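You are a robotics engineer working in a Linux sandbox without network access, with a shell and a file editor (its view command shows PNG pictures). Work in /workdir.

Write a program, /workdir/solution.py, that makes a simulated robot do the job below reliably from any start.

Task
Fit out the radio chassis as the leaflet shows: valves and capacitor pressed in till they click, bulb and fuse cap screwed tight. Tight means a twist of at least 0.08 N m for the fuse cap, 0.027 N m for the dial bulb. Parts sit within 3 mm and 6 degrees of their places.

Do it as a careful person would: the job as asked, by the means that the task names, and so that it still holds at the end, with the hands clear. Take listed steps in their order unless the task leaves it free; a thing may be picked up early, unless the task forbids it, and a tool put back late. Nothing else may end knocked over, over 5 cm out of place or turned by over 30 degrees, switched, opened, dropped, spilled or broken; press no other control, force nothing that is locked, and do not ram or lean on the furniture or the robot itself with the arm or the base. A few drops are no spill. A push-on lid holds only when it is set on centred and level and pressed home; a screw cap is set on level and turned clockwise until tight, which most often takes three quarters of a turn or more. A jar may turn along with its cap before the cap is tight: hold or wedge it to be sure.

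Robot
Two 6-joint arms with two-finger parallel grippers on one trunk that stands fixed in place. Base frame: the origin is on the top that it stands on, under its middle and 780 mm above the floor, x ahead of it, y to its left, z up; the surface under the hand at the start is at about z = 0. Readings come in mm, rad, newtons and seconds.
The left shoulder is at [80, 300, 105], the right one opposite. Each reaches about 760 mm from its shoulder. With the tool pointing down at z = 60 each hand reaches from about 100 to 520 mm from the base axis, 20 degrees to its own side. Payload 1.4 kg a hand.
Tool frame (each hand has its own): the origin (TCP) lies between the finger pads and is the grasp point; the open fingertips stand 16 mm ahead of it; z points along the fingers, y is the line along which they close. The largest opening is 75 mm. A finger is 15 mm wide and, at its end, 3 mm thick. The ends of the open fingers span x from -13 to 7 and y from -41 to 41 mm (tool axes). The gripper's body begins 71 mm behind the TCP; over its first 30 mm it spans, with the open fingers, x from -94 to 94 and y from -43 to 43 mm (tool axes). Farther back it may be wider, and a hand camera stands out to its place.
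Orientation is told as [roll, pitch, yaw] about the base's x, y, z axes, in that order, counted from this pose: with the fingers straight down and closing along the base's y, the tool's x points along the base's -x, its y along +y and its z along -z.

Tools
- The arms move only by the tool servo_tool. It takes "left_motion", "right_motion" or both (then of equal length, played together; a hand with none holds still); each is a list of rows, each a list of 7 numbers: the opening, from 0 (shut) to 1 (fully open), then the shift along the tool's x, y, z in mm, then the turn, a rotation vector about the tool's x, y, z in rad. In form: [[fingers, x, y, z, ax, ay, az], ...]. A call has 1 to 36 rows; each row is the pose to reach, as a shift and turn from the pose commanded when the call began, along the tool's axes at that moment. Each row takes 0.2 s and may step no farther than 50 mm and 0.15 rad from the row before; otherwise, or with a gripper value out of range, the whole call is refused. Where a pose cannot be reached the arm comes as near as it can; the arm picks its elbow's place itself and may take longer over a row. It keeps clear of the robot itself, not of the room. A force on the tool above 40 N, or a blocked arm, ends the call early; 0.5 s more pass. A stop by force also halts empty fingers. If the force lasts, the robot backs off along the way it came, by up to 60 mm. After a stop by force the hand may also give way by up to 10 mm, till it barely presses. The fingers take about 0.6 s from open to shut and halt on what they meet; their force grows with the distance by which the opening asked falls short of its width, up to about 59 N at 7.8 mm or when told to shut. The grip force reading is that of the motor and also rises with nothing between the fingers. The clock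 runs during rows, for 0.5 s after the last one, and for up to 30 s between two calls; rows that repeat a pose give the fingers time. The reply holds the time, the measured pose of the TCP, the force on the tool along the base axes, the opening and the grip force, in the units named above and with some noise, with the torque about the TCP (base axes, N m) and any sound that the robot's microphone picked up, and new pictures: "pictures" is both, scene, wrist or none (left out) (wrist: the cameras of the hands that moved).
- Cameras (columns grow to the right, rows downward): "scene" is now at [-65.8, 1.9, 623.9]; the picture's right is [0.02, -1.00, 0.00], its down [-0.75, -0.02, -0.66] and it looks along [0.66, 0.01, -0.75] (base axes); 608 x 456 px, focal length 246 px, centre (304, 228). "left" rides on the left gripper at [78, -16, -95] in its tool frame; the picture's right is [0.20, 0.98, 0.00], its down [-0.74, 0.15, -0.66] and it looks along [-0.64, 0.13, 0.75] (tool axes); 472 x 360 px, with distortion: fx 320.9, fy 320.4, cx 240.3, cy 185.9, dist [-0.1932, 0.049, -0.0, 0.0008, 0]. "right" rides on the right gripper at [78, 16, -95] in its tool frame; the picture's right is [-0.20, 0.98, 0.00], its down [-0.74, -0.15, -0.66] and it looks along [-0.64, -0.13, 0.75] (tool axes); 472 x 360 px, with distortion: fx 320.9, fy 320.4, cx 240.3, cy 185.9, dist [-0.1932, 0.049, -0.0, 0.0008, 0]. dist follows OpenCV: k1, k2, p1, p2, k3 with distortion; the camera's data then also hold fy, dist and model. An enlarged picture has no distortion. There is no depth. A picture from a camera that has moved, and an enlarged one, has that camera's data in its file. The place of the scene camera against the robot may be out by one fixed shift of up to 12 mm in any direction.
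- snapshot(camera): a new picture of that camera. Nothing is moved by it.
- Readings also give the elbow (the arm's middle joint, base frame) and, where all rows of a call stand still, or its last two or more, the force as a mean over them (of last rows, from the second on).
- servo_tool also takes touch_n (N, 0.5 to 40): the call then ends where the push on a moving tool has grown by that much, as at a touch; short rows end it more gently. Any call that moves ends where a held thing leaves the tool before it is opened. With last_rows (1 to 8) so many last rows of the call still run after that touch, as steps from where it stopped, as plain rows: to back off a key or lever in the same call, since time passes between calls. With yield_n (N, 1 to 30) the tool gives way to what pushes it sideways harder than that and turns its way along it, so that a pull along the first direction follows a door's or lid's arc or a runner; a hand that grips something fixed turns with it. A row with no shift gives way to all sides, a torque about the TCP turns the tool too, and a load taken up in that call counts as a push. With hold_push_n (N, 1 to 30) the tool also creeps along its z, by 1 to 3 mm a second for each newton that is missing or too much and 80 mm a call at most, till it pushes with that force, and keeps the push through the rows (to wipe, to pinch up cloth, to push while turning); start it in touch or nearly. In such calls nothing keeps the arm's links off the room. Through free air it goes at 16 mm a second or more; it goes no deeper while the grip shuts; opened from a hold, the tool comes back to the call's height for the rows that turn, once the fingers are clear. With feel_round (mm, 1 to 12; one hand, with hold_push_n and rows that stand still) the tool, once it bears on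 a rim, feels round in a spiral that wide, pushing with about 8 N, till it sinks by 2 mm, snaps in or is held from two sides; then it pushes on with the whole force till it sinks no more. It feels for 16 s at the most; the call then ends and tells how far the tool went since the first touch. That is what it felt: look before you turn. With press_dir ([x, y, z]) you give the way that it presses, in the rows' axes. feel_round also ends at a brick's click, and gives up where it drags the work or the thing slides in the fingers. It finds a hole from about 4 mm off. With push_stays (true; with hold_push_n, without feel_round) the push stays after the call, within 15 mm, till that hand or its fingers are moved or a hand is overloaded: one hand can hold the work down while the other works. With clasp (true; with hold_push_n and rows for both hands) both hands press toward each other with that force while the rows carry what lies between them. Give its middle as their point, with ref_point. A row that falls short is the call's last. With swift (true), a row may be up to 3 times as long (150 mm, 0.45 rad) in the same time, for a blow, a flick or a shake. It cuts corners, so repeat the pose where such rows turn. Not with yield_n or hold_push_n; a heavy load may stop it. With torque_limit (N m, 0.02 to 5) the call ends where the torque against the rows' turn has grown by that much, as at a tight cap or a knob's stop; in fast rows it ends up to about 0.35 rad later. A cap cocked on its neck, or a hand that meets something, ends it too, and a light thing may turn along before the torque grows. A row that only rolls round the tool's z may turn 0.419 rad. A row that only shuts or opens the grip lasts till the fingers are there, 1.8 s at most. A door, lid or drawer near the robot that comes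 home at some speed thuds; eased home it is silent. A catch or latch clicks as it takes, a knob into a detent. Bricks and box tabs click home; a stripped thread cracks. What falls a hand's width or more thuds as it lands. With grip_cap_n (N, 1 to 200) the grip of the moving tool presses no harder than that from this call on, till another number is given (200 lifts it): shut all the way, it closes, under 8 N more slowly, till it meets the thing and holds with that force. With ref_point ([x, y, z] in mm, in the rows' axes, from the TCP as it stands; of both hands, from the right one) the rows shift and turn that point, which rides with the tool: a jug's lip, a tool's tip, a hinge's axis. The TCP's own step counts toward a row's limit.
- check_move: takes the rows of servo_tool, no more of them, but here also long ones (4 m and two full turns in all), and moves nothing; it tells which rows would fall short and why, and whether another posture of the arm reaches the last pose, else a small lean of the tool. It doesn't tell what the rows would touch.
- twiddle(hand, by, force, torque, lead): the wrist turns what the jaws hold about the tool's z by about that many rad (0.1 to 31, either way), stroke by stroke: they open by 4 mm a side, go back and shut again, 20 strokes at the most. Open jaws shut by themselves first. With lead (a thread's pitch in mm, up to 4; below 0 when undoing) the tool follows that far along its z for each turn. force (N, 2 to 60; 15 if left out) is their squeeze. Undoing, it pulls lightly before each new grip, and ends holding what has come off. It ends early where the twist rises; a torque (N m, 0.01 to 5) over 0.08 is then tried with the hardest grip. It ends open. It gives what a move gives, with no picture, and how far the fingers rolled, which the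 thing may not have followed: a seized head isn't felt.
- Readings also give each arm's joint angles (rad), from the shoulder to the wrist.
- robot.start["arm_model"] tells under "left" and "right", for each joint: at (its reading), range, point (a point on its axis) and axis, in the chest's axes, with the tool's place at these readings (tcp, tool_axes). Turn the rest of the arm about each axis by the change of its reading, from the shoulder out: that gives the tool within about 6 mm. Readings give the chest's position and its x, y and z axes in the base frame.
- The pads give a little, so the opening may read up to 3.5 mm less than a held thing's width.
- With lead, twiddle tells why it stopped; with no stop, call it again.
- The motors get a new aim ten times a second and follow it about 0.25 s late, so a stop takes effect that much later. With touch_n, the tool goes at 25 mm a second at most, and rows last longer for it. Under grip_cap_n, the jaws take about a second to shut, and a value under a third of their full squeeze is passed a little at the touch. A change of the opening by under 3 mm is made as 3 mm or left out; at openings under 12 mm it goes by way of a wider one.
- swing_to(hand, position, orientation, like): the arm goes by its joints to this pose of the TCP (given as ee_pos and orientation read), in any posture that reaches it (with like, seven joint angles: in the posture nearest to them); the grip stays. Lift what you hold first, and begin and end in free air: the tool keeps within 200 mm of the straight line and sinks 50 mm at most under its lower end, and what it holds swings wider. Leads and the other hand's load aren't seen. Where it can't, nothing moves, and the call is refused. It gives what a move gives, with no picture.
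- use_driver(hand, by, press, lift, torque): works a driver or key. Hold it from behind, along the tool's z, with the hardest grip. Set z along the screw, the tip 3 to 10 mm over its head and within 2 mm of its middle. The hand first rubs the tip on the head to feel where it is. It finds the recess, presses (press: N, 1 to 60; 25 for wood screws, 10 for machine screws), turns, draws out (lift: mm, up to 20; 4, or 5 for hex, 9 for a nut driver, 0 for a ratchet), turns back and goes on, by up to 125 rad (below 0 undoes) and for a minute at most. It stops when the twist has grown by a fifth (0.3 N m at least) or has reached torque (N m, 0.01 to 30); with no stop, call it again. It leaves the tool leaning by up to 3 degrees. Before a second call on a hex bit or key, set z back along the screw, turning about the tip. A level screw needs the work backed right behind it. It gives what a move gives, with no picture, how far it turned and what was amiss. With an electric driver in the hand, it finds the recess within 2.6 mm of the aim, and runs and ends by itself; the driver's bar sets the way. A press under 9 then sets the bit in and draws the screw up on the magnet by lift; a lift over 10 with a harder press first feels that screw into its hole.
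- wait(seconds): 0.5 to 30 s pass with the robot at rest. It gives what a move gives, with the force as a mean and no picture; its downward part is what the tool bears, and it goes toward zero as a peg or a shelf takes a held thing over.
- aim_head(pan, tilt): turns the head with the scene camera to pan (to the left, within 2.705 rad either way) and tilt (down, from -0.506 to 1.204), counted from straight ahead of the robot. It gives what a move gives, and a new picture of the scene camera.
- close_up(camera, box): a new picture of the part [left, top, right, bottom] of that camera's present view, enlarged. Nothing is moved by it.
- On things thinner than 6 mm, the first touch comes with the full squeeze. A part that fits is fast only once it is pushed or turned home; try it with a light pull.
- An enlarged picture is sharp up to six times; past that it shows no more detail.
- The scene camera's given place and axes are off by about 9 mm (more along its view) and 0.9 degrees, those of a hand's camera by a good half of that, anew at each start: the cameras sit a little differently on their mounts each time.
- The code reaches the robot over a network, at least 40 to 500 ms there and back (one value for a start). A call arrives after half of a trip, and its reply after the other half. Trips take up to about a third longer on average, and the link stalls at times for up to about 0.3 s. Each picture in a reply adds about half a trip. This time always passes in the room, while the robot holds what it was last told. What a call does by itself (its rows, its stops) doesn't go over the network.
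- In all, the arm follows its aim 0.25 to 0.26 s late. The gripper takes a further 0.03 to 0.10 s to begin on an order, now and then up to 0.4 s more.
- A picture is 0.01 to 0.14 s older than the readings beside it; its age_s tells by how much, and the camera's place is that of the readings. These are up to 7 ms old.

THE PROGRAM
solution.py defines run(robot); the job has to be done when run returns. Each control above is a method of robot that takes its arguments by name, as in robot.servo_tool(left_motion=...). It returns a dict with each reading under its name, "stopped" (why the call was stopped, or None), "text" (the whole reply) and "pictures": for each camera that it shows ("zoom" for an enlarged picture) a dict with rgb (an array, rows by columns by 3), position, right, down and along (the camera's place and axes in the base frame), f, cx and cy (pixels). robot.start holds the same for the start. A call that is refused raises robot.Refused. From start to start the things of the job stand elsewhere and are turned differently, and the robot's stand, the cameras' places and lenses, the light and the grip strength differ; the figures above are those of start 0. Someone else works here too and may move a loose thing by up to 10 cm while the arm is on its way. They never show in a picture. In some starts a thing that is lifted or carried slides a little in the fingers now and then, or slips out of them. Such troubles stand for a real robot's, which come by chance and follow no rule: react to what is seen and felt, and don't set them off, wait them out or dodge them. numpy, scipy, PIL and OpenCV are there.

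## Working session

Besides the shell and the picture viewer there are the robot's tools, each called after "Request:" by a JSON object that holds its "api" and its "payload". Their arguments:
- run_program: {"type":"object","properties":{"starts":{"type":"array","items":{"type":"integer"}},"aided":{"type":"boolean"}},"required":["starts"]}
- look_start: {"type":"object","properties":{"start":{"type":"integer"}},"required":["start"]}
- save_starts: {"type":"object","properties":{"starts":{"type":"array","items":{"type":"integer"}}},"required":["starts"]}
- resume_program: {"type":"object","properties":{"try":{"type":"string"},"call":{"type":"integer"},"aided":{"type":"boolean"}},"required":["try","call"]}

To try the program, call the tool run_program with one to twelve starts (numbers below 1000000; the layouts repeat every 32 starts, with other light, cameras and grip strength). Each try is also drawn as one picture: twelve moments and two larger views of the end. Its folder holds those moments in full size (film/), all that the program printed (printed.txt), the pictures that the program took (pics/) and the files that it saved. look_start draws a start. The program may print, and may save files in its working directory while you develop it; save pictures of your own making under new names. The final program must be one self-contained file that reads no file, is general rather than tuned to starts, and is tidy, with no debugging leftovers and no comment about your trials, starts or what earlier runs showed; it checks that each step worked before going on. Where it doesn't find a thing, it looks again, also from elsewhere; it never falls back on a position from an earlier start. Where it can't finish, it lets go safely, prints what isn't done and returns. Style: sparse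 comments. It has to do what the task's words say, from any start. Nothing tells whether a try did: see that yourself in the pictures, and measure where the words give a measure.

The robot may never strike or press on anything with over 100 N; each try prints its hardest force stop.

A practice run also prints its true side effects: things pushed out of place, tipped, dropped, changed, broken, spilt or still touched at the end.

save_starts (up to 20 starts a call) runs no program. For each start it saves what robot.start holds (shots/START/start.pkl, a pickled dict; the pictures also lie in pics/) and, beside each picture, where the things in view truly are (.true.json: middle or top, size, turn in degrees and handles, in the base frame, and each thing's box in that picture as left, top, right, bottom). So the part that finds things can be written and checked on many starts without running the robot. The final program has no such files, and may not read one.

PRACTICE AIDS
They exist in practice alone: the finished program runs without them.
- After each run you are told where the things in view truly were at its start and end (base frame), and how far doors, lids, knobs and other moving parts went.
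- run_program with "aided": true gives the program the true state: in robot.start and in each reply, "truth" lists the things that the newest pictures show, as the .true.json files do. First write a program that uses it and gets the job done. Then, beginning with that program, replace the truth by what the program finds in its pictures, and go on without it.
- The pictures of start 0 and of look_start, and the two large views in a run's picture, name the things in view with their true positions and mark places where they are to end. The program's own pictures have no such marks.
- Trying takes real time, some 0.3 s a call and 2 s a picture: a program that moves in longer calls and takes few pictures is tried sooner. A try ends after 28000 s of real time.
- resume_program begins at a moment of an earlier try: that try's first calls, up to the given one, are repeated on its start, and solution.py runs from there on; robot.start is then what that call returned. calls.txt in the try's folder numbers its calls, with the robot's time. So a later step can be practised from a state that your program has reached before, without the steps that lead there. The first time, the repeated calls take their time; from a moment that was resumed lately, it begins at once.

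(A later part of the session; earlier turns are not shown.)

View /workdir/tmp/free.png

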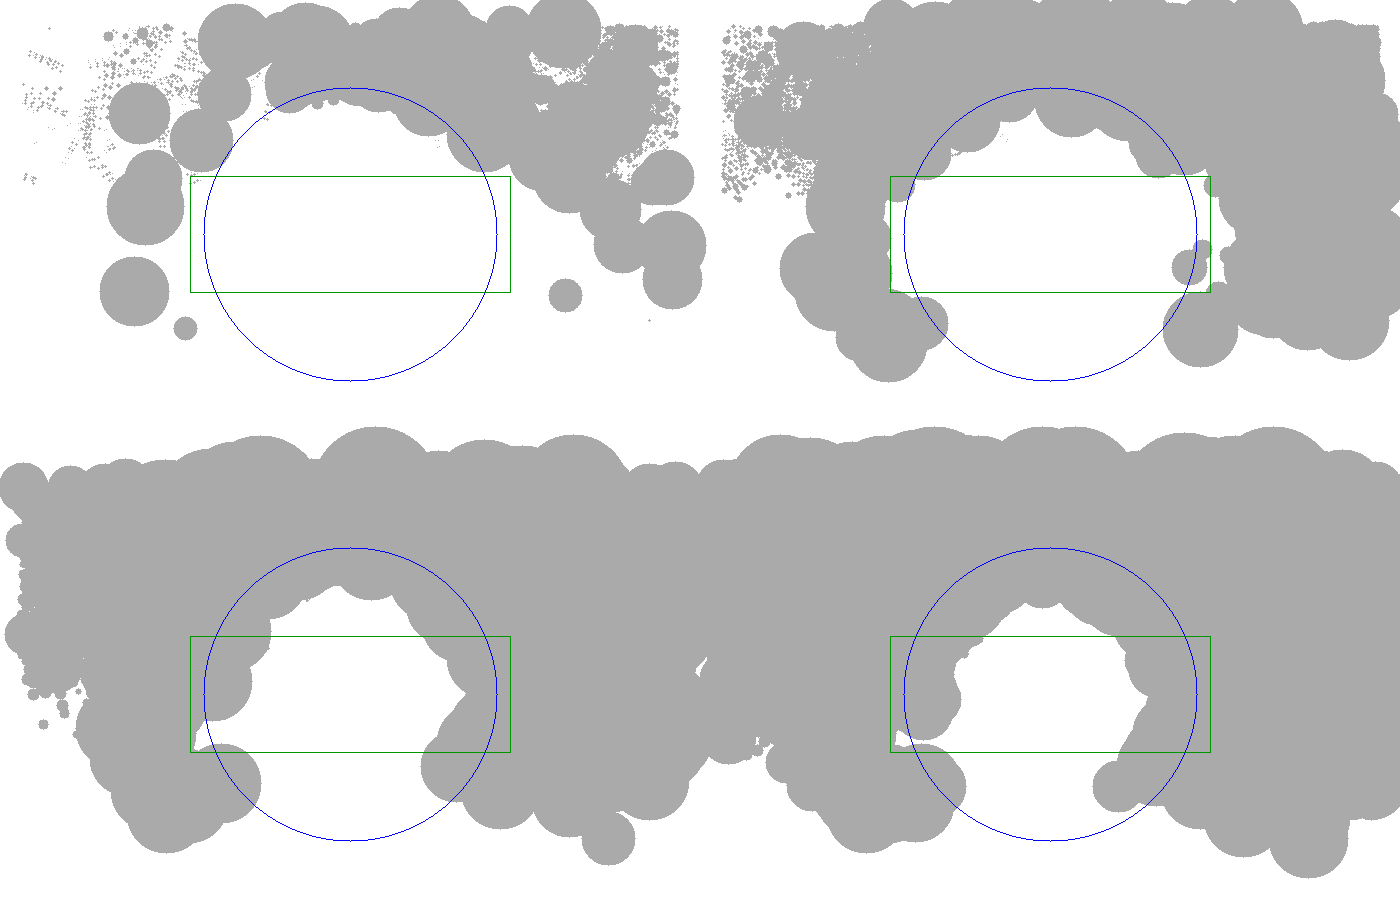

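```bash
cd /workdir && cat src/arm.py
```

```text
# ---------------------------------------------------------------- the arms

JOINTS = [0, 1, 3, 4, 5, 6]
LINKS = np.array([[20, 0, 0], [0, 0, 264.0], [-60, 0, 245.0], [0, 0, 74.05], [44.05, 0, 166.33]])
LINK_MASS = np.array([1.47, 0.98, 0.47, 0.4, 0.75])
# shift and turn of the foot, joint offsets, give per N m, shift and turn of the camera
CAL_SPREAD = np.r_[[12] * 3, 0.004, 0.004, 0.02, [0.02] * 3, [0.06] * 3, 1e-4, 0.001, 0.002, 0.004, 0.004, 1e-4, [7] * 3, [0.008] * 3]
CAL_USUAL = np.r_[np.zeros(12), 0, 0.0005, 0.0015, 0.003, 0.003, 0, np.zeros(6)]
USUAL_POSTURE = np.array([0, 0.5, 1.3, 1.0, 0, 0])


def frames(q):
    """Shoulder, elbow, wrist pitch, wrist yaw and tool for joint angles q, from the arm's foot."""
    q = np.moveaxis(np.asarray(q, float), -1, 0)
    found = [about(2, q[0]) @ shift(LINKS[0])]
    for angle, link in zip(q[1:4], LINKS[1:4]):
        found.append(found[-1] @ about(1, angle) @ shift(link))
    return found + [found[-1] @ about(0, q[4]) @ about(2, q[5]) @ shift(LINKS[4])]


def angles_for(T):
    """Inverse of frames; beyond reach the elbow comes out straight."""
    wrist = apply(T, -LINKS[4])
    yaw = np.arctan2(wrist[..., 1], wrist[..., 0])
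    M = about(2, -yaw) @ T
    pitch = np.arctan2(M[..., 0, 2], M[..., 2, 2]) % (2 * np.pi)
    r = np.hypot(wrist[..., 0], wrist[..., 1]) - LINKS[0, 0] - LINKS[3, 2] * np.sin(pitch)
    z = wrist[..., 2] - LINKS[3, 2] * np.cos(pitch)
    upper, fore = np.linalg.norm(LINKS[1:3], axis=1)
    bend = np.arccos(np.clip((r * r + z * z - upper ** 2 - fore ** 2) / (2 * upper * fore), -1, 1))
    shoulder = np.arctan2(r, z) - np.arctan2(fore * np.sin(bend), upper + fore * np.cos(bend))
    elbow = bend - np.arctan2(LINKS[2, 0], LINKS[2, 2])
    return np.stack([yaw, shoulder, elbow, pitch - shoulder - elbow, -np.arcsin(np.clip(M[..., 1, 2], -1, 1)),
                     np.arctan2(M[..., 1, 0], M[..., 1, 1])], -1)


def gravity_load(q):
    F = frames(q)
    points = np.array([np.zeros(3)] + [f[:3, 3] for f in F[:4]] + [F[3][:3, 3]])
    axes = np.array([UP] + [F[0][:3, 1]] * 3 + [F[3][:3, 0], F[4][:3, 2]])
    centres = np.vstack([(points[1:4] + points[2:5]) / 2, apply(F[4], [[-44, 0, -131], [-44, 0, -90]])])
    lever = centres[None] - points[:, None]
    moment = axes[:, None, 1] * lever[..., 0] - axes[:, None, 0] * lever[..., 1]
    return (moment * np.triu(np.ones((6, 5)), -1)) @ LINK_MASS * 9.81e-3


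class Arm:
    """One arm, with the model that maps its readings to where the hand truly is."""

    def __init__(self, robot, hand):
        self.robot, self.hand = robot, hand
        self.side = side = 1 if hand == 'left' else -1
        start, model = robot.start, robot.start['arm_model'][hand]
        chest = pose(np.array(start['chest axes']).T, start['chest position'])
        self.root = chest @ shift([*model['point'][0][:2], model['point'][1][2]])
        ends = (np.array(model['range'])[JOINTS].T - [0, 0, 0, 0, np.pi / 2, 0]) * [-side, 1, 1, 1, -side, -side]
        self.lo = np.maximum(ends.min(0), [-1.9, -0.9, 0.45, -9, -1.35, -9])
        self.hi = np.minimum(ends.max(0), [1.9, 9, 2.8, 9, 1.35, 9])
        self.reply = start
        self.grip, self.clicked, self.fumbles = 1.0, False, 0
        self.barred, self.partner = [], []
        self.load = self.hold = None
        self.stand = self.nudge = np.eye(4)
        self.cal = CAL_USUAL.copy()
        self.sightings = []
        self.finger_sighting = None
        self.mount = inv(self.read) @ camera_pose(start['pictures'][hand])
        self.looks = 1

    def reading(self, name):
        return self.reply[self.hand + '_' + name]

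    @property
    def opening(self):
        return self.reading('opening')

    @property
    def read(self):
        return pose(Rot.from_euler('xyz', self.reading('orientation')).as_matrix() @ DOWN, self.reading('ee_pos'))

    @property
    def motors(self):
        return angles_for(inv(self.root) @ self.read)

    @property
    def foot(self):
        return self.nudge @ self.stand @ self.root @ shifted(self.cal[:6])

    @property
    def plinth(self):
        return Solid(self.foot @ shift([0, 0, -105]), [92, 65])

    @property
    def held(self):
        return self.T @ self.hold

    @property
    def laden(self):
        return self.opening > self.load.kind.radius

    @property
    def slipping(self):
        """Whether no more than the fingertips are still on the load."""
        return not -4.5 < grip_height(self.hold) < self.load.kind.length + 4.5

    @property
    def inward(self):
        """Toward the arm's foot; a hand that presses down gives way in the other direction."""
        return unit((self.foot - self.T)[:3, 3] * [1, 1, 0])

    @property
    def rest(self):
        return self.stand @ pose(heading(self.side * 0.35, 0.75), [280, self.side * 380, 320])

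    @property
    def lens(self):
        return self.mount @ shifted(self.cal[18:])

    def slack(self, q):
        return self.cal[6:12] + self.cal[12:18] * gravity_load(q)

    @property
    def q(self):
        return self.motors + self.slack(self.motors)

    @property
    def T(self):
        return self.tool_at(self.q)

    def tool_at(self, q):
        return self.foot @ frames(q)[4]

    def joints_for(self, T):
        return angles_for(inv(self.foot) @ T)

    def room(self, q):
        """How far the joints are from their nearest stop."""
        motors = q - self.slack(USUAL_POSTURE)
        room = np.minimum(motors - self.lo, self.hi - motors).min(-1)
        for barred in self.barred:
            room = np.where(np.abs(q - barred).max(-1) < 0.15, 0, room)
        return room

    def reading_for(self, q):
        return self.root @ frames(q - self.slack(q - self.slack(q)))[4]

    def calibrate(self):
        def misfit(cal):
            foot, lens = self.stand @ self.root @ shifted(cal[:6]), self.mount @ shifted(cal[18:])
            tools = frames(motors + cal[6:12] + cal[12:18] * loads)[4]
            errors = np.array(backs) @ foot @ tools @ lens
            errors = np.c_[errors[:, :3, 3], Rot.from_matrix(errors[:, :3, :3]).as_rotvec()]
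            found = [np.einsum('kij,kj->ki', weights, errors).ravel(), (cal - CAL_USUAL) / CAL_SPREAD]
            if self.finger_sighting:
                found.append(self.finger_sighting[1] @ twist_of(self.finger_sighting[0] @ lens))
            return np.concatenate(found)

        motors, loads, backs, weights = (np.array(column) for column in zip(*self.sightings))
        count = 6 * len(motors)
        for _ in range(3):
            r = misfit(self.cal)
            J = np.array([(misfit(self.cal + 1e-3 * s) - r) / 1e-3 for s in np.diag(CAL_SPREAD)]).T
            w = np.r_[np.repeat(1 / (1 + (r[:count].reshape(-1, 6) ** 2).sum(1) / 40), 6), np.ones(len(r) - count)]
            self.cal = self.cal - CAL_SPREAD * np.linalg.solve((J * w[:, None]).T @ J, J.T @ (w * r))

    def add_sighting(self, view, information):
        self.sightings.append((view.motors, gravity_load(view.motors), inv(view.T), whitener(information, 0.4, 0.0015)))
        self.calibrate()
        self.nudge = np.eye(4)

    def look(self, box=(0, 0, 472, 360)):
        view = View(self.robot.close_up(camera=self.hand, box=[float(b) for b in box])['pictures']['zoom'])
        self.looks += 1
        if self.looks < 8:
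            self.mount = between(self.mount, inv(self.read) @ view.given, 1 / self.looks)
        view.motors = angles_for(inv(self.root) @ view.given @ inv(self.mount))
        view.tool = self.tool_at(view.motors + self.slack(view.motors))
        view.T = view.tool @ self.lens
        view.covers = hand_covers(view.tool, self.opening)
        return view

    def look_at(self, points):
        return self.look(box_round(apply(inv(self.T @ self.lens), points), 300, (240, 186), (472, 360)))

    def send(self, rows, **options):
        rows = [[float(v) for v in row] for row in rows]
        self.reply = self.robot.servo_tool(**{self.hand + '_motion': rows}, **options)
        heard = ' '.join(line for line in self.reply['text'].splitlines() if line.startswith('heard'))
        self.clicked |= 'snap' in heard
        if 'pop' in heard:
            raise Loosened(self.T[:3, 3])
        return self.reply

    def follow(self, path, step=40.0, turn=0.13, **options):
        """Runs through the joint angles in turn, by straight lines between them."""
        dense = [self.q]
        for q in path:
            dense += list(np.linspace(dense[-1], q, int(np.abs(q - dense[-1]).max() / 0.02) + 2)[1:])
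        poses = frames(dense)[4]
        gaps = inv(poses[:-1]) @ poses[1:]
        effort = np.maximum(np.linalg.norm(gaps[:, :3, 3], axis=1) / step, Rot.from_matrix(gaps[:, :3, :3]).magnitude() / turn)
        way = np.r_[0, np.cumsum(effort + 1e-6)]
        marks = np.linspace(0, way[-1], int(way[-1] * 1.1) + 2)[1:]
        if len(marks) > 2:
            marks = np.r_[marks[:-1], marks[-1] - 0.3 * marks[0], marks[-1]]
        goals = [self.reading_for(np.array([np.interp(m, way, column) for column in np.array(dense).T])) for m in marks]
        for chunk in np.array_split(np.arange(len(goals)), (len(goals) + 17) // 18):
            rows = [twist_of(inv(self.read) @ goals[k]) for k in chunk]
            self.send([[self.grip, *row] for row in [0.4 * rows[0]] * (len(rows) > 2) + rows], **options)
            if self.reply['stopped']:
                raise Trouble('the %s arm was stopped: %s' % (self.hand, self.reply['stopped']))
            if 'out of reach' in self.reply['text']:
                self.barred.append(dense[-1])
                raise Trouble('the %s arm does not get there' % self.hand)
            short = twist_of(inv(goals[chunk[-1]]) @ self.read)
            if np.linalg.norm(short[:3]) > 15 or np.linalg.norm(short[3:]) > 0.1:
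                self.send([[self.grip, *row] for row in np.linspace(0, short, 8)[1:]])
                raise Trouble('the %s arm has met something' % self.hand)

    def glide(self, *goals, step=15.0, **options):
        """Takes the tool along straight lines."""
        poses = [self.T]
        for T in goals:
            poses += [between(poses[-1], T, share) for share in np.linspace(0, 1, 7)[1:]]
        self.follow(self.joints_for(np.array(poses[1:])), step, 0.1, **options)

    def trace(self, base, poses, **options):
        """One row for each pose, as a move from the base pose: the load that the arm bears now stays on."""
        q = self.joints_for(np.array([base] + list(poses)))
        back = inv(self.reading_for(q[0]))
        return self.send([[self.grip, *twist_of(back @ self.reading_for(angles))] for angles in q[1:]], **options)

    def open_to(self, opening, rows=2, **options):
        self.grip = float(np.clip(opening / FULL, 0, 1))
        return self.send([[self.grip, 0, 0, 0, 0, 0, 0]] * rows, **options)

    def push(self, force, rows, **options):
        return self.send([[self.grip, 0, 0, 0, 0, 0, 0]] * rows, hold_push_n=force, press_dir=self.row_axis(-UP), **options)

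    def stir(self, centre, width, force, rows):
        """Presses down and spirals out and back in, round a centre that is given from where the tool stands."""
        T, steps = self.T, np.arange(rows)
        radii, angles = np.interp(steps, [0, 0.45 * rows, rows - 1], [0.8, width, 0]), self.looks + steps * np.pi / 4
        ring = np.c_[radii * np.cos(angles), radii * np.sin(angles), 0 * angles] + np.multiply(centre, [1, 1, 0])
        self.trace(T, shift(ring) @ T, hold_push_n=force, press_dir=self.row_axis(-UP))

    def sway(self, foot, gap):
        """Sinks through the gap and a little farther while the load's foot swings round, to slip a tube over a rim."""
        T, steps = self.T, np.arange(32)
        radii, angles = np.interp(steps, [0, 3, 26, 31], [1, 3, 5.5, 0]), self.looks + steps * np.pi / 4
        ring = np.c_[radii * np.cos(angles), radii * np.sin(angles), 0 * angles]
        turns = rot(0.011 * np.cross(ring, UP) + np.outer(0.015 * radii * np.sin(steps * np.pi / 3), UP))
        depths = np.linspace(0, gap[2] + 4, 32)
        ways = ring - gap * [1, 1, 0] - np.outer(depths, UP) + np.outer(0.4 * np.maximum(depths - gap[2], 0), self.inward)
        self.trace(T, [pose(R, foot + way) @ shift(-foot) @ T for R, way in zip(turns, ways)])

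    def wriggle(self, point, force):
        """Presses down while twisting to and fro, and rocking a little, about the point."""
        steps = np.arange(1, 25) * np.pi / 4
        rock = 0.03 * np.sin(steps / 6)
        turns = rot(np.c_[rock * np.cos(0.7 * steps), rock * np.sin(0.7 * steps), 0.18 * np.sin(steps)])
        T = self.T
        self.trace(T, [pose(R, point) @ shift(-point) @ T for R in turns], hold_push_n=force, press_dir=self.row_axis(-UP))

    def row_axis(self, direction):
        """A true direction, in the axes that the rows are told in."""
        ahead = self.reading_for(self.joints_for(shift(8 * unit(direction)) @ self.T))
        return [float(v) for v in unit((inv(self.read) @ ahead)[:3, 3])]

    def gaps(self, q, opening, solids, held=None, enough=12.0, floors=()):
        """At each of the joint angles, how near the hand, its load and the forearm come to anything."""
        F, hand = [self.foot @ f for f in frames(q)], hand_balls(opening, self.side)
        groups = [(apply(F[4], balls[:, :3]), balls[:, 3]) for balls in hand]
        shoulder, elbow, pitch = (f[:, None, :3, 3] for f in F[:3])
        palm, upper = groups[2][0] - shoulder, unit(elbow - shoulder)
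        along = np.clip((palm * upper).sum(-1, keepdims=True), -100, LINKS[1, 2])
        own = (np.linalg.norm(palm - along * upper, axis=-1) - groups[2][1]).min(1) - 55
        # the robot keeps clear of itself by its readings
        read = self.stand @ self.root @ frames(q - self.slack(USUAL_POSTURE))[4]
        guarded = groups + [(apply(read, balls[:, :3]), balls[:, 3] + 8) for balls in hand]
        own = np.minimum(own, clearance(guarded, [self.plinth] + self.partner, enough))
        groups.append((np.concatenate([elbow + s * (pitch - elbow) for s in (0, 0.25, 0.5, 0.75, 1)], 1), np.full(5, 48)))
        groups.append((apply(F[3], WRIST_BALLS[:, :3]), WRIST_BALLS[:, 3]))
        if held:
            balls = held[0].balls()
            groups.append((apply(F[4] @ held[1], balls[:, :3]), balls[:, 3]))
        gap = np.where(own > 0, clearance(groups, solids, enough), own)
        if floors:
            low = np.minimum((clearance(groups[:1], floors, 2) + 1) * enough / 3, clearance(groups[1:], floors, enough))
            gap = np.minimum(gap, low)
        return gap

    def solids(self):
        F = [self.foot @ f for f in frames(self.q)]
        points = [f[:3, 3] for f in F[:4]]
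        return [rod_solid(a - 30 * unit(b - a), b + 30 * unit(b - a), 55) for a, b in zip(points, points[1:])] + [
            box_solid([-100, -70, -200], [110, 70, 25], F[4]), box_solid([-100, -40, -50], [0, 40, 40], F[3])]
```

```bash
cd /workdir && cat src/plan.py; cat exp15.py; cat t55.py
```

```text
# ---------------------------------------------------------------- planning

class Part:
    def __init__(self, kind, T):
        self.kind, self.T, self.socket, self.home, self.level = kind, T, None, False, 3
        self.origin, self.likeness, self.ends_known = self.middle, None, not kind.spot

    @property
    def middle(self):
        return (self.T @ self.kind.middle)[:3, 3]

    @property
    def rests(self):
        """Whether it stands or lies by itself, in no holder or socket."""
        return not leans(self.T) and all(solid.distance(apply(self.T, 3 * UP)) > 0 for solid in FIXTURES)


def route(arm, goal, solids, held=None):
    """Joint angles to pass on the way to the goal."""
    solids = solids + FLOORS
    start, opening = arm.q, max(arm.opening, 0 if held else arm.grip * FULL)
    ends = arm.gaps(np.array([start, goal]), opening, solids, held, 16)
    tips = arm.tool_at(np.array([start, goal]))[:, :3, 3]
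    weights, known = np.array([1, 1.5, 1, 0.5, 0.3, 0.2]), {}

    def free(a, b, slope):
        key = (a.tobytes(), b.tobytes(), slope)
        if key not in known:
            q = np.linspace(a, b, int(np.abs((b - a) * [1, 1, 1, 0.7, 0.5, 0.3]).max() / 0.025) + 2)
            away = np.linalg.norm(arm.tool_at(q)[:, None, :3, 3] - tips, axis=-1)
            need = np.minimum(15, (np.minimum(ends, 4) - 1.5 + slope * away).min(1))
            known[key] = np.all(arm.gaps(q, opening, solids, held, 16) >= need)
        return known[key]

    def raised(q, up, back):
        return np.clip(q + [0, -up - 0.75 * back, back, 0, 0, 0], arm.lo + 0.1, arm.hi - 0.1) if up or back else q

    def length(path):
        return np.linalg.norm(np.diff(path, axis=0) * weights, axis=1).sum()

    lifts = [(0, 0), (0.08, 0), (0.18, 0), (0.3, 0), (0.45, 0), (0.15, 0.25), (0.35, 0.35), (0.6, 0.5), (0.1, -0.25), (0.2, -0.5)]
    for path in sorted(([start, raised(start, *a), raised(goal, *b), goal] for a in lifts for b in lifts), key=length):
        if all(free(path[k], path[k + 1], 0.15) for k in (0, 2, 1)):
            return path[1:]
    rng, trees = np.random.default_rng(0), [[[start]], [[goal]]]
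    for k in range(600):
        aim = rng.normal((start, goal)[k % 2], 0.3 / weights ** 0.5) if k % 4 < 2 else rng.uniform(arm.lo, arm.hi)
        tree, other = trees[k % 2], trees[1 - k % 2]
        branch = min(tree, key=lambda b: length([b[-1], aim]))
        q = branch[-1] + (np.clip(aim, arm.lo + 0.1, arm.hi - 0.1) - branch[-1]) * rng.uniform(0.1, 0.6)
        if free(branch[-1], q, 0.05):
            tree.append(branch + [q])
            back = min(other, key=lambda b: length([b[-1], q]))
            if free(q, back[-1], 0.05):
                return (tree[-1] + back[::-1])[::1 - 2 * (k % 2)][1:]
    raise Trouble('no way for the %s arm' % arm.hand)


def floor_at(x, y):
    on_board = (np.abs(x) < BOARD_BOX[1][0]) & (np.abs(y) < BOARD_BOX[1][1])
    return np.where((np.abs(x) < BODY[1][0]) & (np.abs(y) < BODY[1][1]), PLATE, np.where(on_board, BOARD, 0))


def resting(kind, x, y, yaw, tilt):
    """The part's pose with its middle over this spot, just touching the floor."""
    T = about(2, yaw) @ about(1, tilt) @ inv(kind.middle)
    return shift([x, y, floor_at(x, y) - apply(T, kind.block.points)[:, 2].min()]) @ T


def leans(T):
    return 0.25 < abs(T[2, 2]) < 0.99


def alike(kind, A, B, distance, angle):
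    return np.linalg.norm(((A - B) @ kind.middle)[:3, 3]) < distance and angle_between(A[:3, 2], B[:3, 2]) < angle


def aligned(kind, T, like):
    """The pose T, turned about the part's axis to be as near as may be to the other."""
    R = T[:3, :3].T @ like[:3, :3]
    spin = np.arctan2(R[1, 0] - R[0, 1], R[0, 0] + R[1, 1])
    return T @ about(2, np.round(spin / (np.pi / 2)) * np.pi / 2 if kind.square else spin)


def hold_of(height, tilt, depth):
    """The part's pose in the hand: gripped at this height, the tool tilted off its axis, so far toward the tips."""
    return shift([0, 0, depth]) @ about(1, np.pi + np.radians(tilt)) @ shift([0, 0, -height])


def pinched(kind, hold):
    """The hold once the fingers have centred the part between them."""
    height = grip_height(hold)
    level = about(1, np.arctan2(hold[0, 2], hold[2, 2]))
    return aligned(kind, shift(apply(hold, height * UP) * [1, 0, 1]) @ level @ shift(-height * UP), hold)


def slipped(hold):
    """The holds after slides along the part's axis and swings about the pads."""
    return [shift(6 * UP) @ about(1, swing) @ shift(-6 * UP) @ hold @ shift(way * UP)
            for way in (-28, -14, 0, 14, 28) for swing in (-0.45, 0, 0.45) if way or swing]


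def grip_height(hold):
    return apply(inv(hold), [0, 0, 6])[2]


def grip_width(kind, hold):
    return kind.width(grip_height(hold))


def cost_of(arm, stations, solids):
    """For alternatives that each pass the stations (tool poses, opening), how awkward they are."""
    angles = [arm.joints_for(T) for T, _ in stations]
    room = np.min([arm.room(q) for q in angles], 0)
    cost = np.where(room > 0.04, 2 * np.maximum(0, 1 - room / 0.3) ** 2 + 0.25 * np.abs(angles[0][:, 4:]).sum(1), np.inf)
    gap = np.full(len(cost), 12.0)
    for q, (_, opening) in zip(angles, stations):
        ok = np.isfinite(cost) & (gap > 0)
        if ok.any():
            gap[ok] = np.minimum(gap[ok], arm.gaps(q[ok], opening, solids, floors=FLOORS))
    return np.where(gap > 0, cost + 5 * (1 - gap / 12) ** 2, np.inf)


def sight_cost(arm, tools, targets, solids):
    """What it costs that something stands between the hand's camera and the target."""
    way = unit((tools @ arm.lens)[:, :3, 3] - targets)
    line = targets[:, None] + np.arange(30, 100, 12)[:, None] * way[:, None]
    return 0.5 * np.minimum(6 - clearance([(line, np.zeros(6))], solids, 6), 12)


def reach_costs(arm, kind, places, holds, solids, play, rise=30, taking=True):
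    """For each place of the part and each hold, the cost and the tool pose of the best way round to stand."""
    upright = abs(places[0][2, 2]) > 0.8
    spins = np.arange(0, 6.28, np.pi / (2 if kind.square else 12 if upright else 18))
    if kind.square and taking and not upright:
        spins = (spins[:, None] + [-0.3, -0.15, 0, 0.15, 0.3]).ravel()
    tools = np.array(places)[:, None, None] @ about(2, spins) @ inv(np.array(holds))[:, None]
    cost = np.full(tools.shape[:3], np.inf)
    widths = np.ceil([grip_width(kind, hold) for hold in holds])
    for width in set(widths):
        chosen = (tools[..., 2, 2] < -0.2) & (np.abs(tools[..., 2, 1]) < 0.6) & (widths == width)[:, None]
        T, free, back = tools[chosen], width + play, 50 if taking else 30
        if len(T):
            stations = [(T @ shift([0, 0, -share * back]), free) for share in (0, 0.5, 1)] + [(shift(rise * UP) @ T, width)]
            cost[chosen] = (12 if kind.square else 5) * np.abs(T[:, 2, 1]) + cost_of(arm, stations, solids)
    ok = np.isfinite(cost)
    if ok.any() and floor_at(*places[0][:2, 3]) == PLATE:
        cost[ok] += sight_cost(arm, tools[ok], (np.array(places) @ kind.middle)[np.nonzero(ok)[0], :3, 3], solids)
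    return cost.min(2), np.take_along_axis(tools, cost.argmin(2)[..., None, None, None], 2)[:, :, 0]


class Move:
    """One carry: the arm takes the part with the tool at pick, and brings it within so many carries of its seat."""

    def __init__(self, cost, arm, hold, pick, play, level):
        self.cost, self.arm, self.hold, self.pick, self.play, self.level = cost, arm, hold, pick, play, level


class Plan:
    """The way of one part to its seat: laid anew, stood up and set in, as far as these are needed."""

    HOP = 2.5

    def __init__(self, arms, part, seat, solids):
        self.arms, self.part, self.kind, self.seat, self.solids = arms, part, part.kind, seat, solids
        self.stages = {}

    def holds(self, tilts, heights, depths):
        """Holds with their drawbacks."""
        chosen = [(h, t, d) for t in tilts for h in heights for d in depths]
        drawbacks = [0.4 * list(heights).index(h) + 0.15 * (d - 6) + (0.04 * abs(t - 18) if abs(t) < 45 else 0) for h, t, d in chosen]
        return np.array([hold_of(*c) for c in chosen]), np.array(drawbacks)

    def spots(self, room, count):
        xy = [(x, y) for x in np.arange(-270, -139, 32) for y in np.arange(-330, 331, 33)]
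        xy += [(x, s * y) for x in (-70, -25, 20, 65) for y in (225, 275, 325) for s in (1, -1)]
        P = np.array([[x, y, floor_at(x, y) + 10] for x, y in xy], np.float32)
        gap = np.min([solid.distance(P) for solid in self.solids] + [arm.plinth.distance(P) - 25 for arm in self.arms], 0)
        gap = np.minimum(gap, np.abs((np.abs(P[:, :2]) - BOARD_BOX[1][:2]).max(1)) + 18)
        cost = np.linalg.norm(P - self.part.origin, axis=1) / 200 + np.hypot(P[:, 0] + 170, P[:, 1]) / 100 - np.minimum(gap, 110) / 30
        chosen = []
        for k in np.argsort(cost):
            if gap[k] > room and len(chosen) < count and all(np.hypot(*np.subtract(xy[k], c)) > 40 for c in chosen):
                chosen.append(xy[k])
        return chosen

    def stage(self, level):
        """The poses that are so many carries from the seat (3: any to get rid of it), and what the rest costs from each."""
        kind = self.kind
        if level == 0:
            return [self.seat], np.zeros(1)
        if level not in self.stages:
            if level == 1:
                spots = PLATE_SPOTS if kind.length < 40 else self.spots(40, 16)
                poses = [resting(kind, x, y, yaw, 0) for x, y in spots for yaw in ((0, 0.5, 1) if kind.square else (0,))]
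                holds, drawbacks = self.holds([10, 20, 30, 40], kind.grips, [6])
            else:
                poses = [resting(kind, x, y, yaw, np.pi / 2 + slant) for x, y in self.spots(kind.length / 2 + 25, 6)
                         for yaw in np.arange(0, 6.28, np.pi / 4) for slant in ([0] if level == 2 else [0, -0.5, 0.5, -1, 1])]
                holds, drawbacks = self.holds([-48, 55, 62, 70], kind.grips[:1], [9 if kind.radius > 10 else 13])
            poses = [T for T in poses if not alike(kind, T, self.part.T, 20, 0.4)]
            last = level == 3 or (level == 1 and self.seat is None)
            rest = np.array([8 * abs(T[2, 2]) * (level == 3) if last else np.inf for T in poses])
            for arm in self.arms if poses and np.isinf(rest).all() else []:
                onward = self.puts(arm, holds, level - 1)[0].min(0, initial=np.inf) + drawbacks
                ok = np.isfinite(onward)
                if ok.any():
                    rest = np.minimum(rest, (reach_costs(arm, kind, poses, holds[ok], self.solids, 10)[0] + onward[ok]).min(1) + self.HOP)
            keep = np.flatnonzero(np.isfinite(rest))
            self.stages[level] = [poses[k] for k in keep], rest[keep]
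        return self.stages[level]

    def puts(self, arm, holds, level):
        """For each pose of that stage and each hold, the cost from there on and the tool's pose."""
        poses, rest = self.stage(level)
        if not poses:
            return np.zeros((0, len(holds))), None
        cost, tools = reach_costs(arm, self.kind, poses, holds, self.solids, 7, 30 if level else self.kind.rise, False)
        return cost + rest[:, None], tools

    def best_put(self, arm, hold, levels):
        """Where to take the part as it now sits in the hand: the stage, the part's pose and the tool's."""
        for level in levels:
            cost, tools = self.puts(arm, [hold], level)
            if np.isfinite(cost).any():
                return level, self.stage(level)[0][cost.argmin()], tools[cost.argmin(), 0]
        raise Trouble('no place to set the %s down' % self.kind.name)

    def first_move(self, enough, play):
        """The best first carry, with the fingers opened by `play` more than the part is wide.

        It leads farther from the seat than `enough` only if there is no other."""
        kind, best, T = self.kind, None, self.part.T
        tilts = np.r_[-125, -110, -100:-75:10, -70, -62, -55, -48, -40:45:10, 48, 55, 62, 70, 80:105:10, 110, 125]
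        heights = kind.grips + ([kind.length / 2] if abs(T[2, 2]) < 0.8 and kind.width(kind.length / 2) > 2 * kind.radius - 0.5 else [])
        depths = [6] if abs(T[2, 2]) > 0.8 and kind.length > 40 else [6, 9, 11.5, 13]
        holds, drawbacks = self.holds(tilts, heights, depths)
        each = len(heights) * len(depths)
        picks = [[a[0] for a in reach_costs(arm, kind, [T], holds, self.solids, play)] for arm in self.arms]
        for level, fitting in enumerate([(tilts >= 0) & (tilts <= 40), np.abs(tilts) <= 80, np.abs(tilts) > 45]):
            if (level == 0 and (self.seat is None or T[2, 2] < 0.8)) or (best and (best.cost < 5 + 3 * level or level > enough)):
                continue
            for arm, (taking, tools) in zip(self.arms, picks):
                taking = np.where(np.repeat(fitting, each), taking + drawbacks, np.inf)
                order = np.argsort(taking, kind='stable')
                order = [k for k in order if np.isfinite(taking[k])]
                if level:
                    order = [k for i, k in enumerate(order) if sum(j // each == k // each for j in order[:i]) < 3 - level]
                if order:
                    cost = self.puts(arm, holds[order], level)[0].min(0, initial=np.inf) + taking[order]
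                    if cost.min() < (best.cost if best else np.inf):
                        k = order[cost.argmin()]
                        best = Move(cost.min(), arm, holds[k], tools[k], play, level)
        return best

def run(robot):
    robot = Spy(robot); job = Job(robot); job.stand = np.eye(4)
    for arm in job.arms:
        arm.cal = np.zeros(24)
        arm.follow(arm.joints_for(np.array([pose(heading(0, 0.4), [380, arm.side * 300, 220]), arm.rest])))
    rng = np.random.default_rng(2)
    for arm in job.arms:
        s = arm.side
        q = rng.uniform(arm.lo + [0, 0, 0, 0, 0, 0.25], arm.hi - [0, 0, 0, 0, 0, 0.25], (1500000, 6))
        T = arm.tool_at(q); P = T[:, :3, 3]
        ok = (arm.room(q) > 0.04) & (P[:, 2] < 80) & (P[:, 2] > 5) & (T[:, 2, 2] < -0.2) & (np.abs(T[:, 2, 1]) < 0.6) & (P[:, 0] < 300) & (P[:, 0] > 100) & (s * P[:, 1] < 520)
        q, T, P = q[ok], T[ok], P[ok]
        F = [arm.foot @ f for f in frames(q)]
        G = [(apply(F[4], b[:, :3]), b[:, 3]) for b in hand_balls(40, s)] + [(apply(F[3], WRIST_BALLS[:, :3]), WRIST_BALLS[:, 3])]
        floor = clearance(G, FLOORS[1:], 10) > 0
        own, other = clearance(G, [arm.plinth], 99), clearance(G, [job.arms[s > 0].plinth], 99)
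        mid = clearance(G, [box_solid([-100, -180, 0], [70, 180, 200])], 99)
        up = arm.room(arm.joints_for(shift(60 * UP) @ T)) > 0.03
        sets = [(floor & up & (own < 25) & (own > -45), [0, -0.3, 2.0, 1.2, 0, 0], 520), (floor & up & (other < 20) & (other > -40), [-s * 1.2, 0.3, 1.3, 1.2, 0, 0], 230),
                (floor & up & (mid < 15) & (own > 25) & (other > 20), [-s * 1.0, -0.1, 1.8, 1.0, 0, 0], 250)]
        for k, (chosen, home, count) in enumerate(sets):
            print(arm.hand, k, chosen.sum())
            arm.follow([np.array(home)])
            for g in q[chosen][:count]:
                back = inv(arm.read); down = arm.joints_for(shift(np.linspace(60, 0, 11)[:, None] * UP) @ arm.tool_at(g))
                over = np.clip(down[0] + [0, -0.1, -0.45, 0, 0, 0], arm.lo + 0.1, arm.hi - 0.1)
                path = np.vstack([np.linspace(arm.q, over, 13)[1:], np.linspace(over, down[0], 13)[1:-1], down])
                rows = [[0.55] + [float(v) for v in twist_of(back @ arm.reading_for(p))] for p in path]
                try: r = robot.check_move(**{arm.hand + '_motion': rows}); robot.extra.append((arm.hand, k, path, r['text']))
                except robot.Refused as e: robot.extra.append((arm.hand, k, path, 'REFUSED ' + str(e)))
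        arm.follow([np.array([0, -0.2, 1.3, 1.2, 0, 0])]); arm.follow(arm.joints_for(np.array([arm.rest])))
    _pk.dump([dict({k: v for k, v in vars(a).items() if k not in ('robot', 'partner')}, reply=robot._slim(a.reply)) for a in job.arms], open('arms.pkl', 'wb'))
    robot.save()
from st import *
import time
def prep(run,i):
    job,log=state(run,i); at(job,log,i)
    for a in job.arms: a.barred=[]
    for a in job.arms:
        r=a.reply; q=a.joints_for(a.rest); F=[a.foot@f for f in frames(q)]; pts=[f[:3,3] for f in F[:4]]
        job.arms[a.side>0].partner=[rod_solid(x-30*unit(y-x),y+30*unit(y-x),55) for x,y in zip(pts,pts[1:])]+[box_solid([-100,-70,-200],[110,70,25],F[4]),box_solid([-100,-40,-50],[0,40,40],F[3]),a.plinth]
    return job
def show(job):
    seat=job.undone()[0]; t=time.process_time()
    try: plan,m=job.choose(seat)
    except Trouble as e: return 'TROUBLE %s'%e
    lv,goal,put=plan.best_put(m.arm,m.hold,range(m.level,4))
    return '%s at %s for %s: %s level %d cost %.1f play %d give %d -> %s (%.0fs)'%(plan.part.kind.name,plan.part.middle.round(),seat.name,m.arm.hand,m.level,m.cost,m.play,job.clutter[0].give,(job.stand[:3,3]*-1+(goal@plan.kind.middle)[:3,3]).round(),time.process_time()-t)
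if __name__=='__main__':
    for i in sys.argv[2:]: print(i,show(prep(sys.argv[1],int(i))),flush=True)
```

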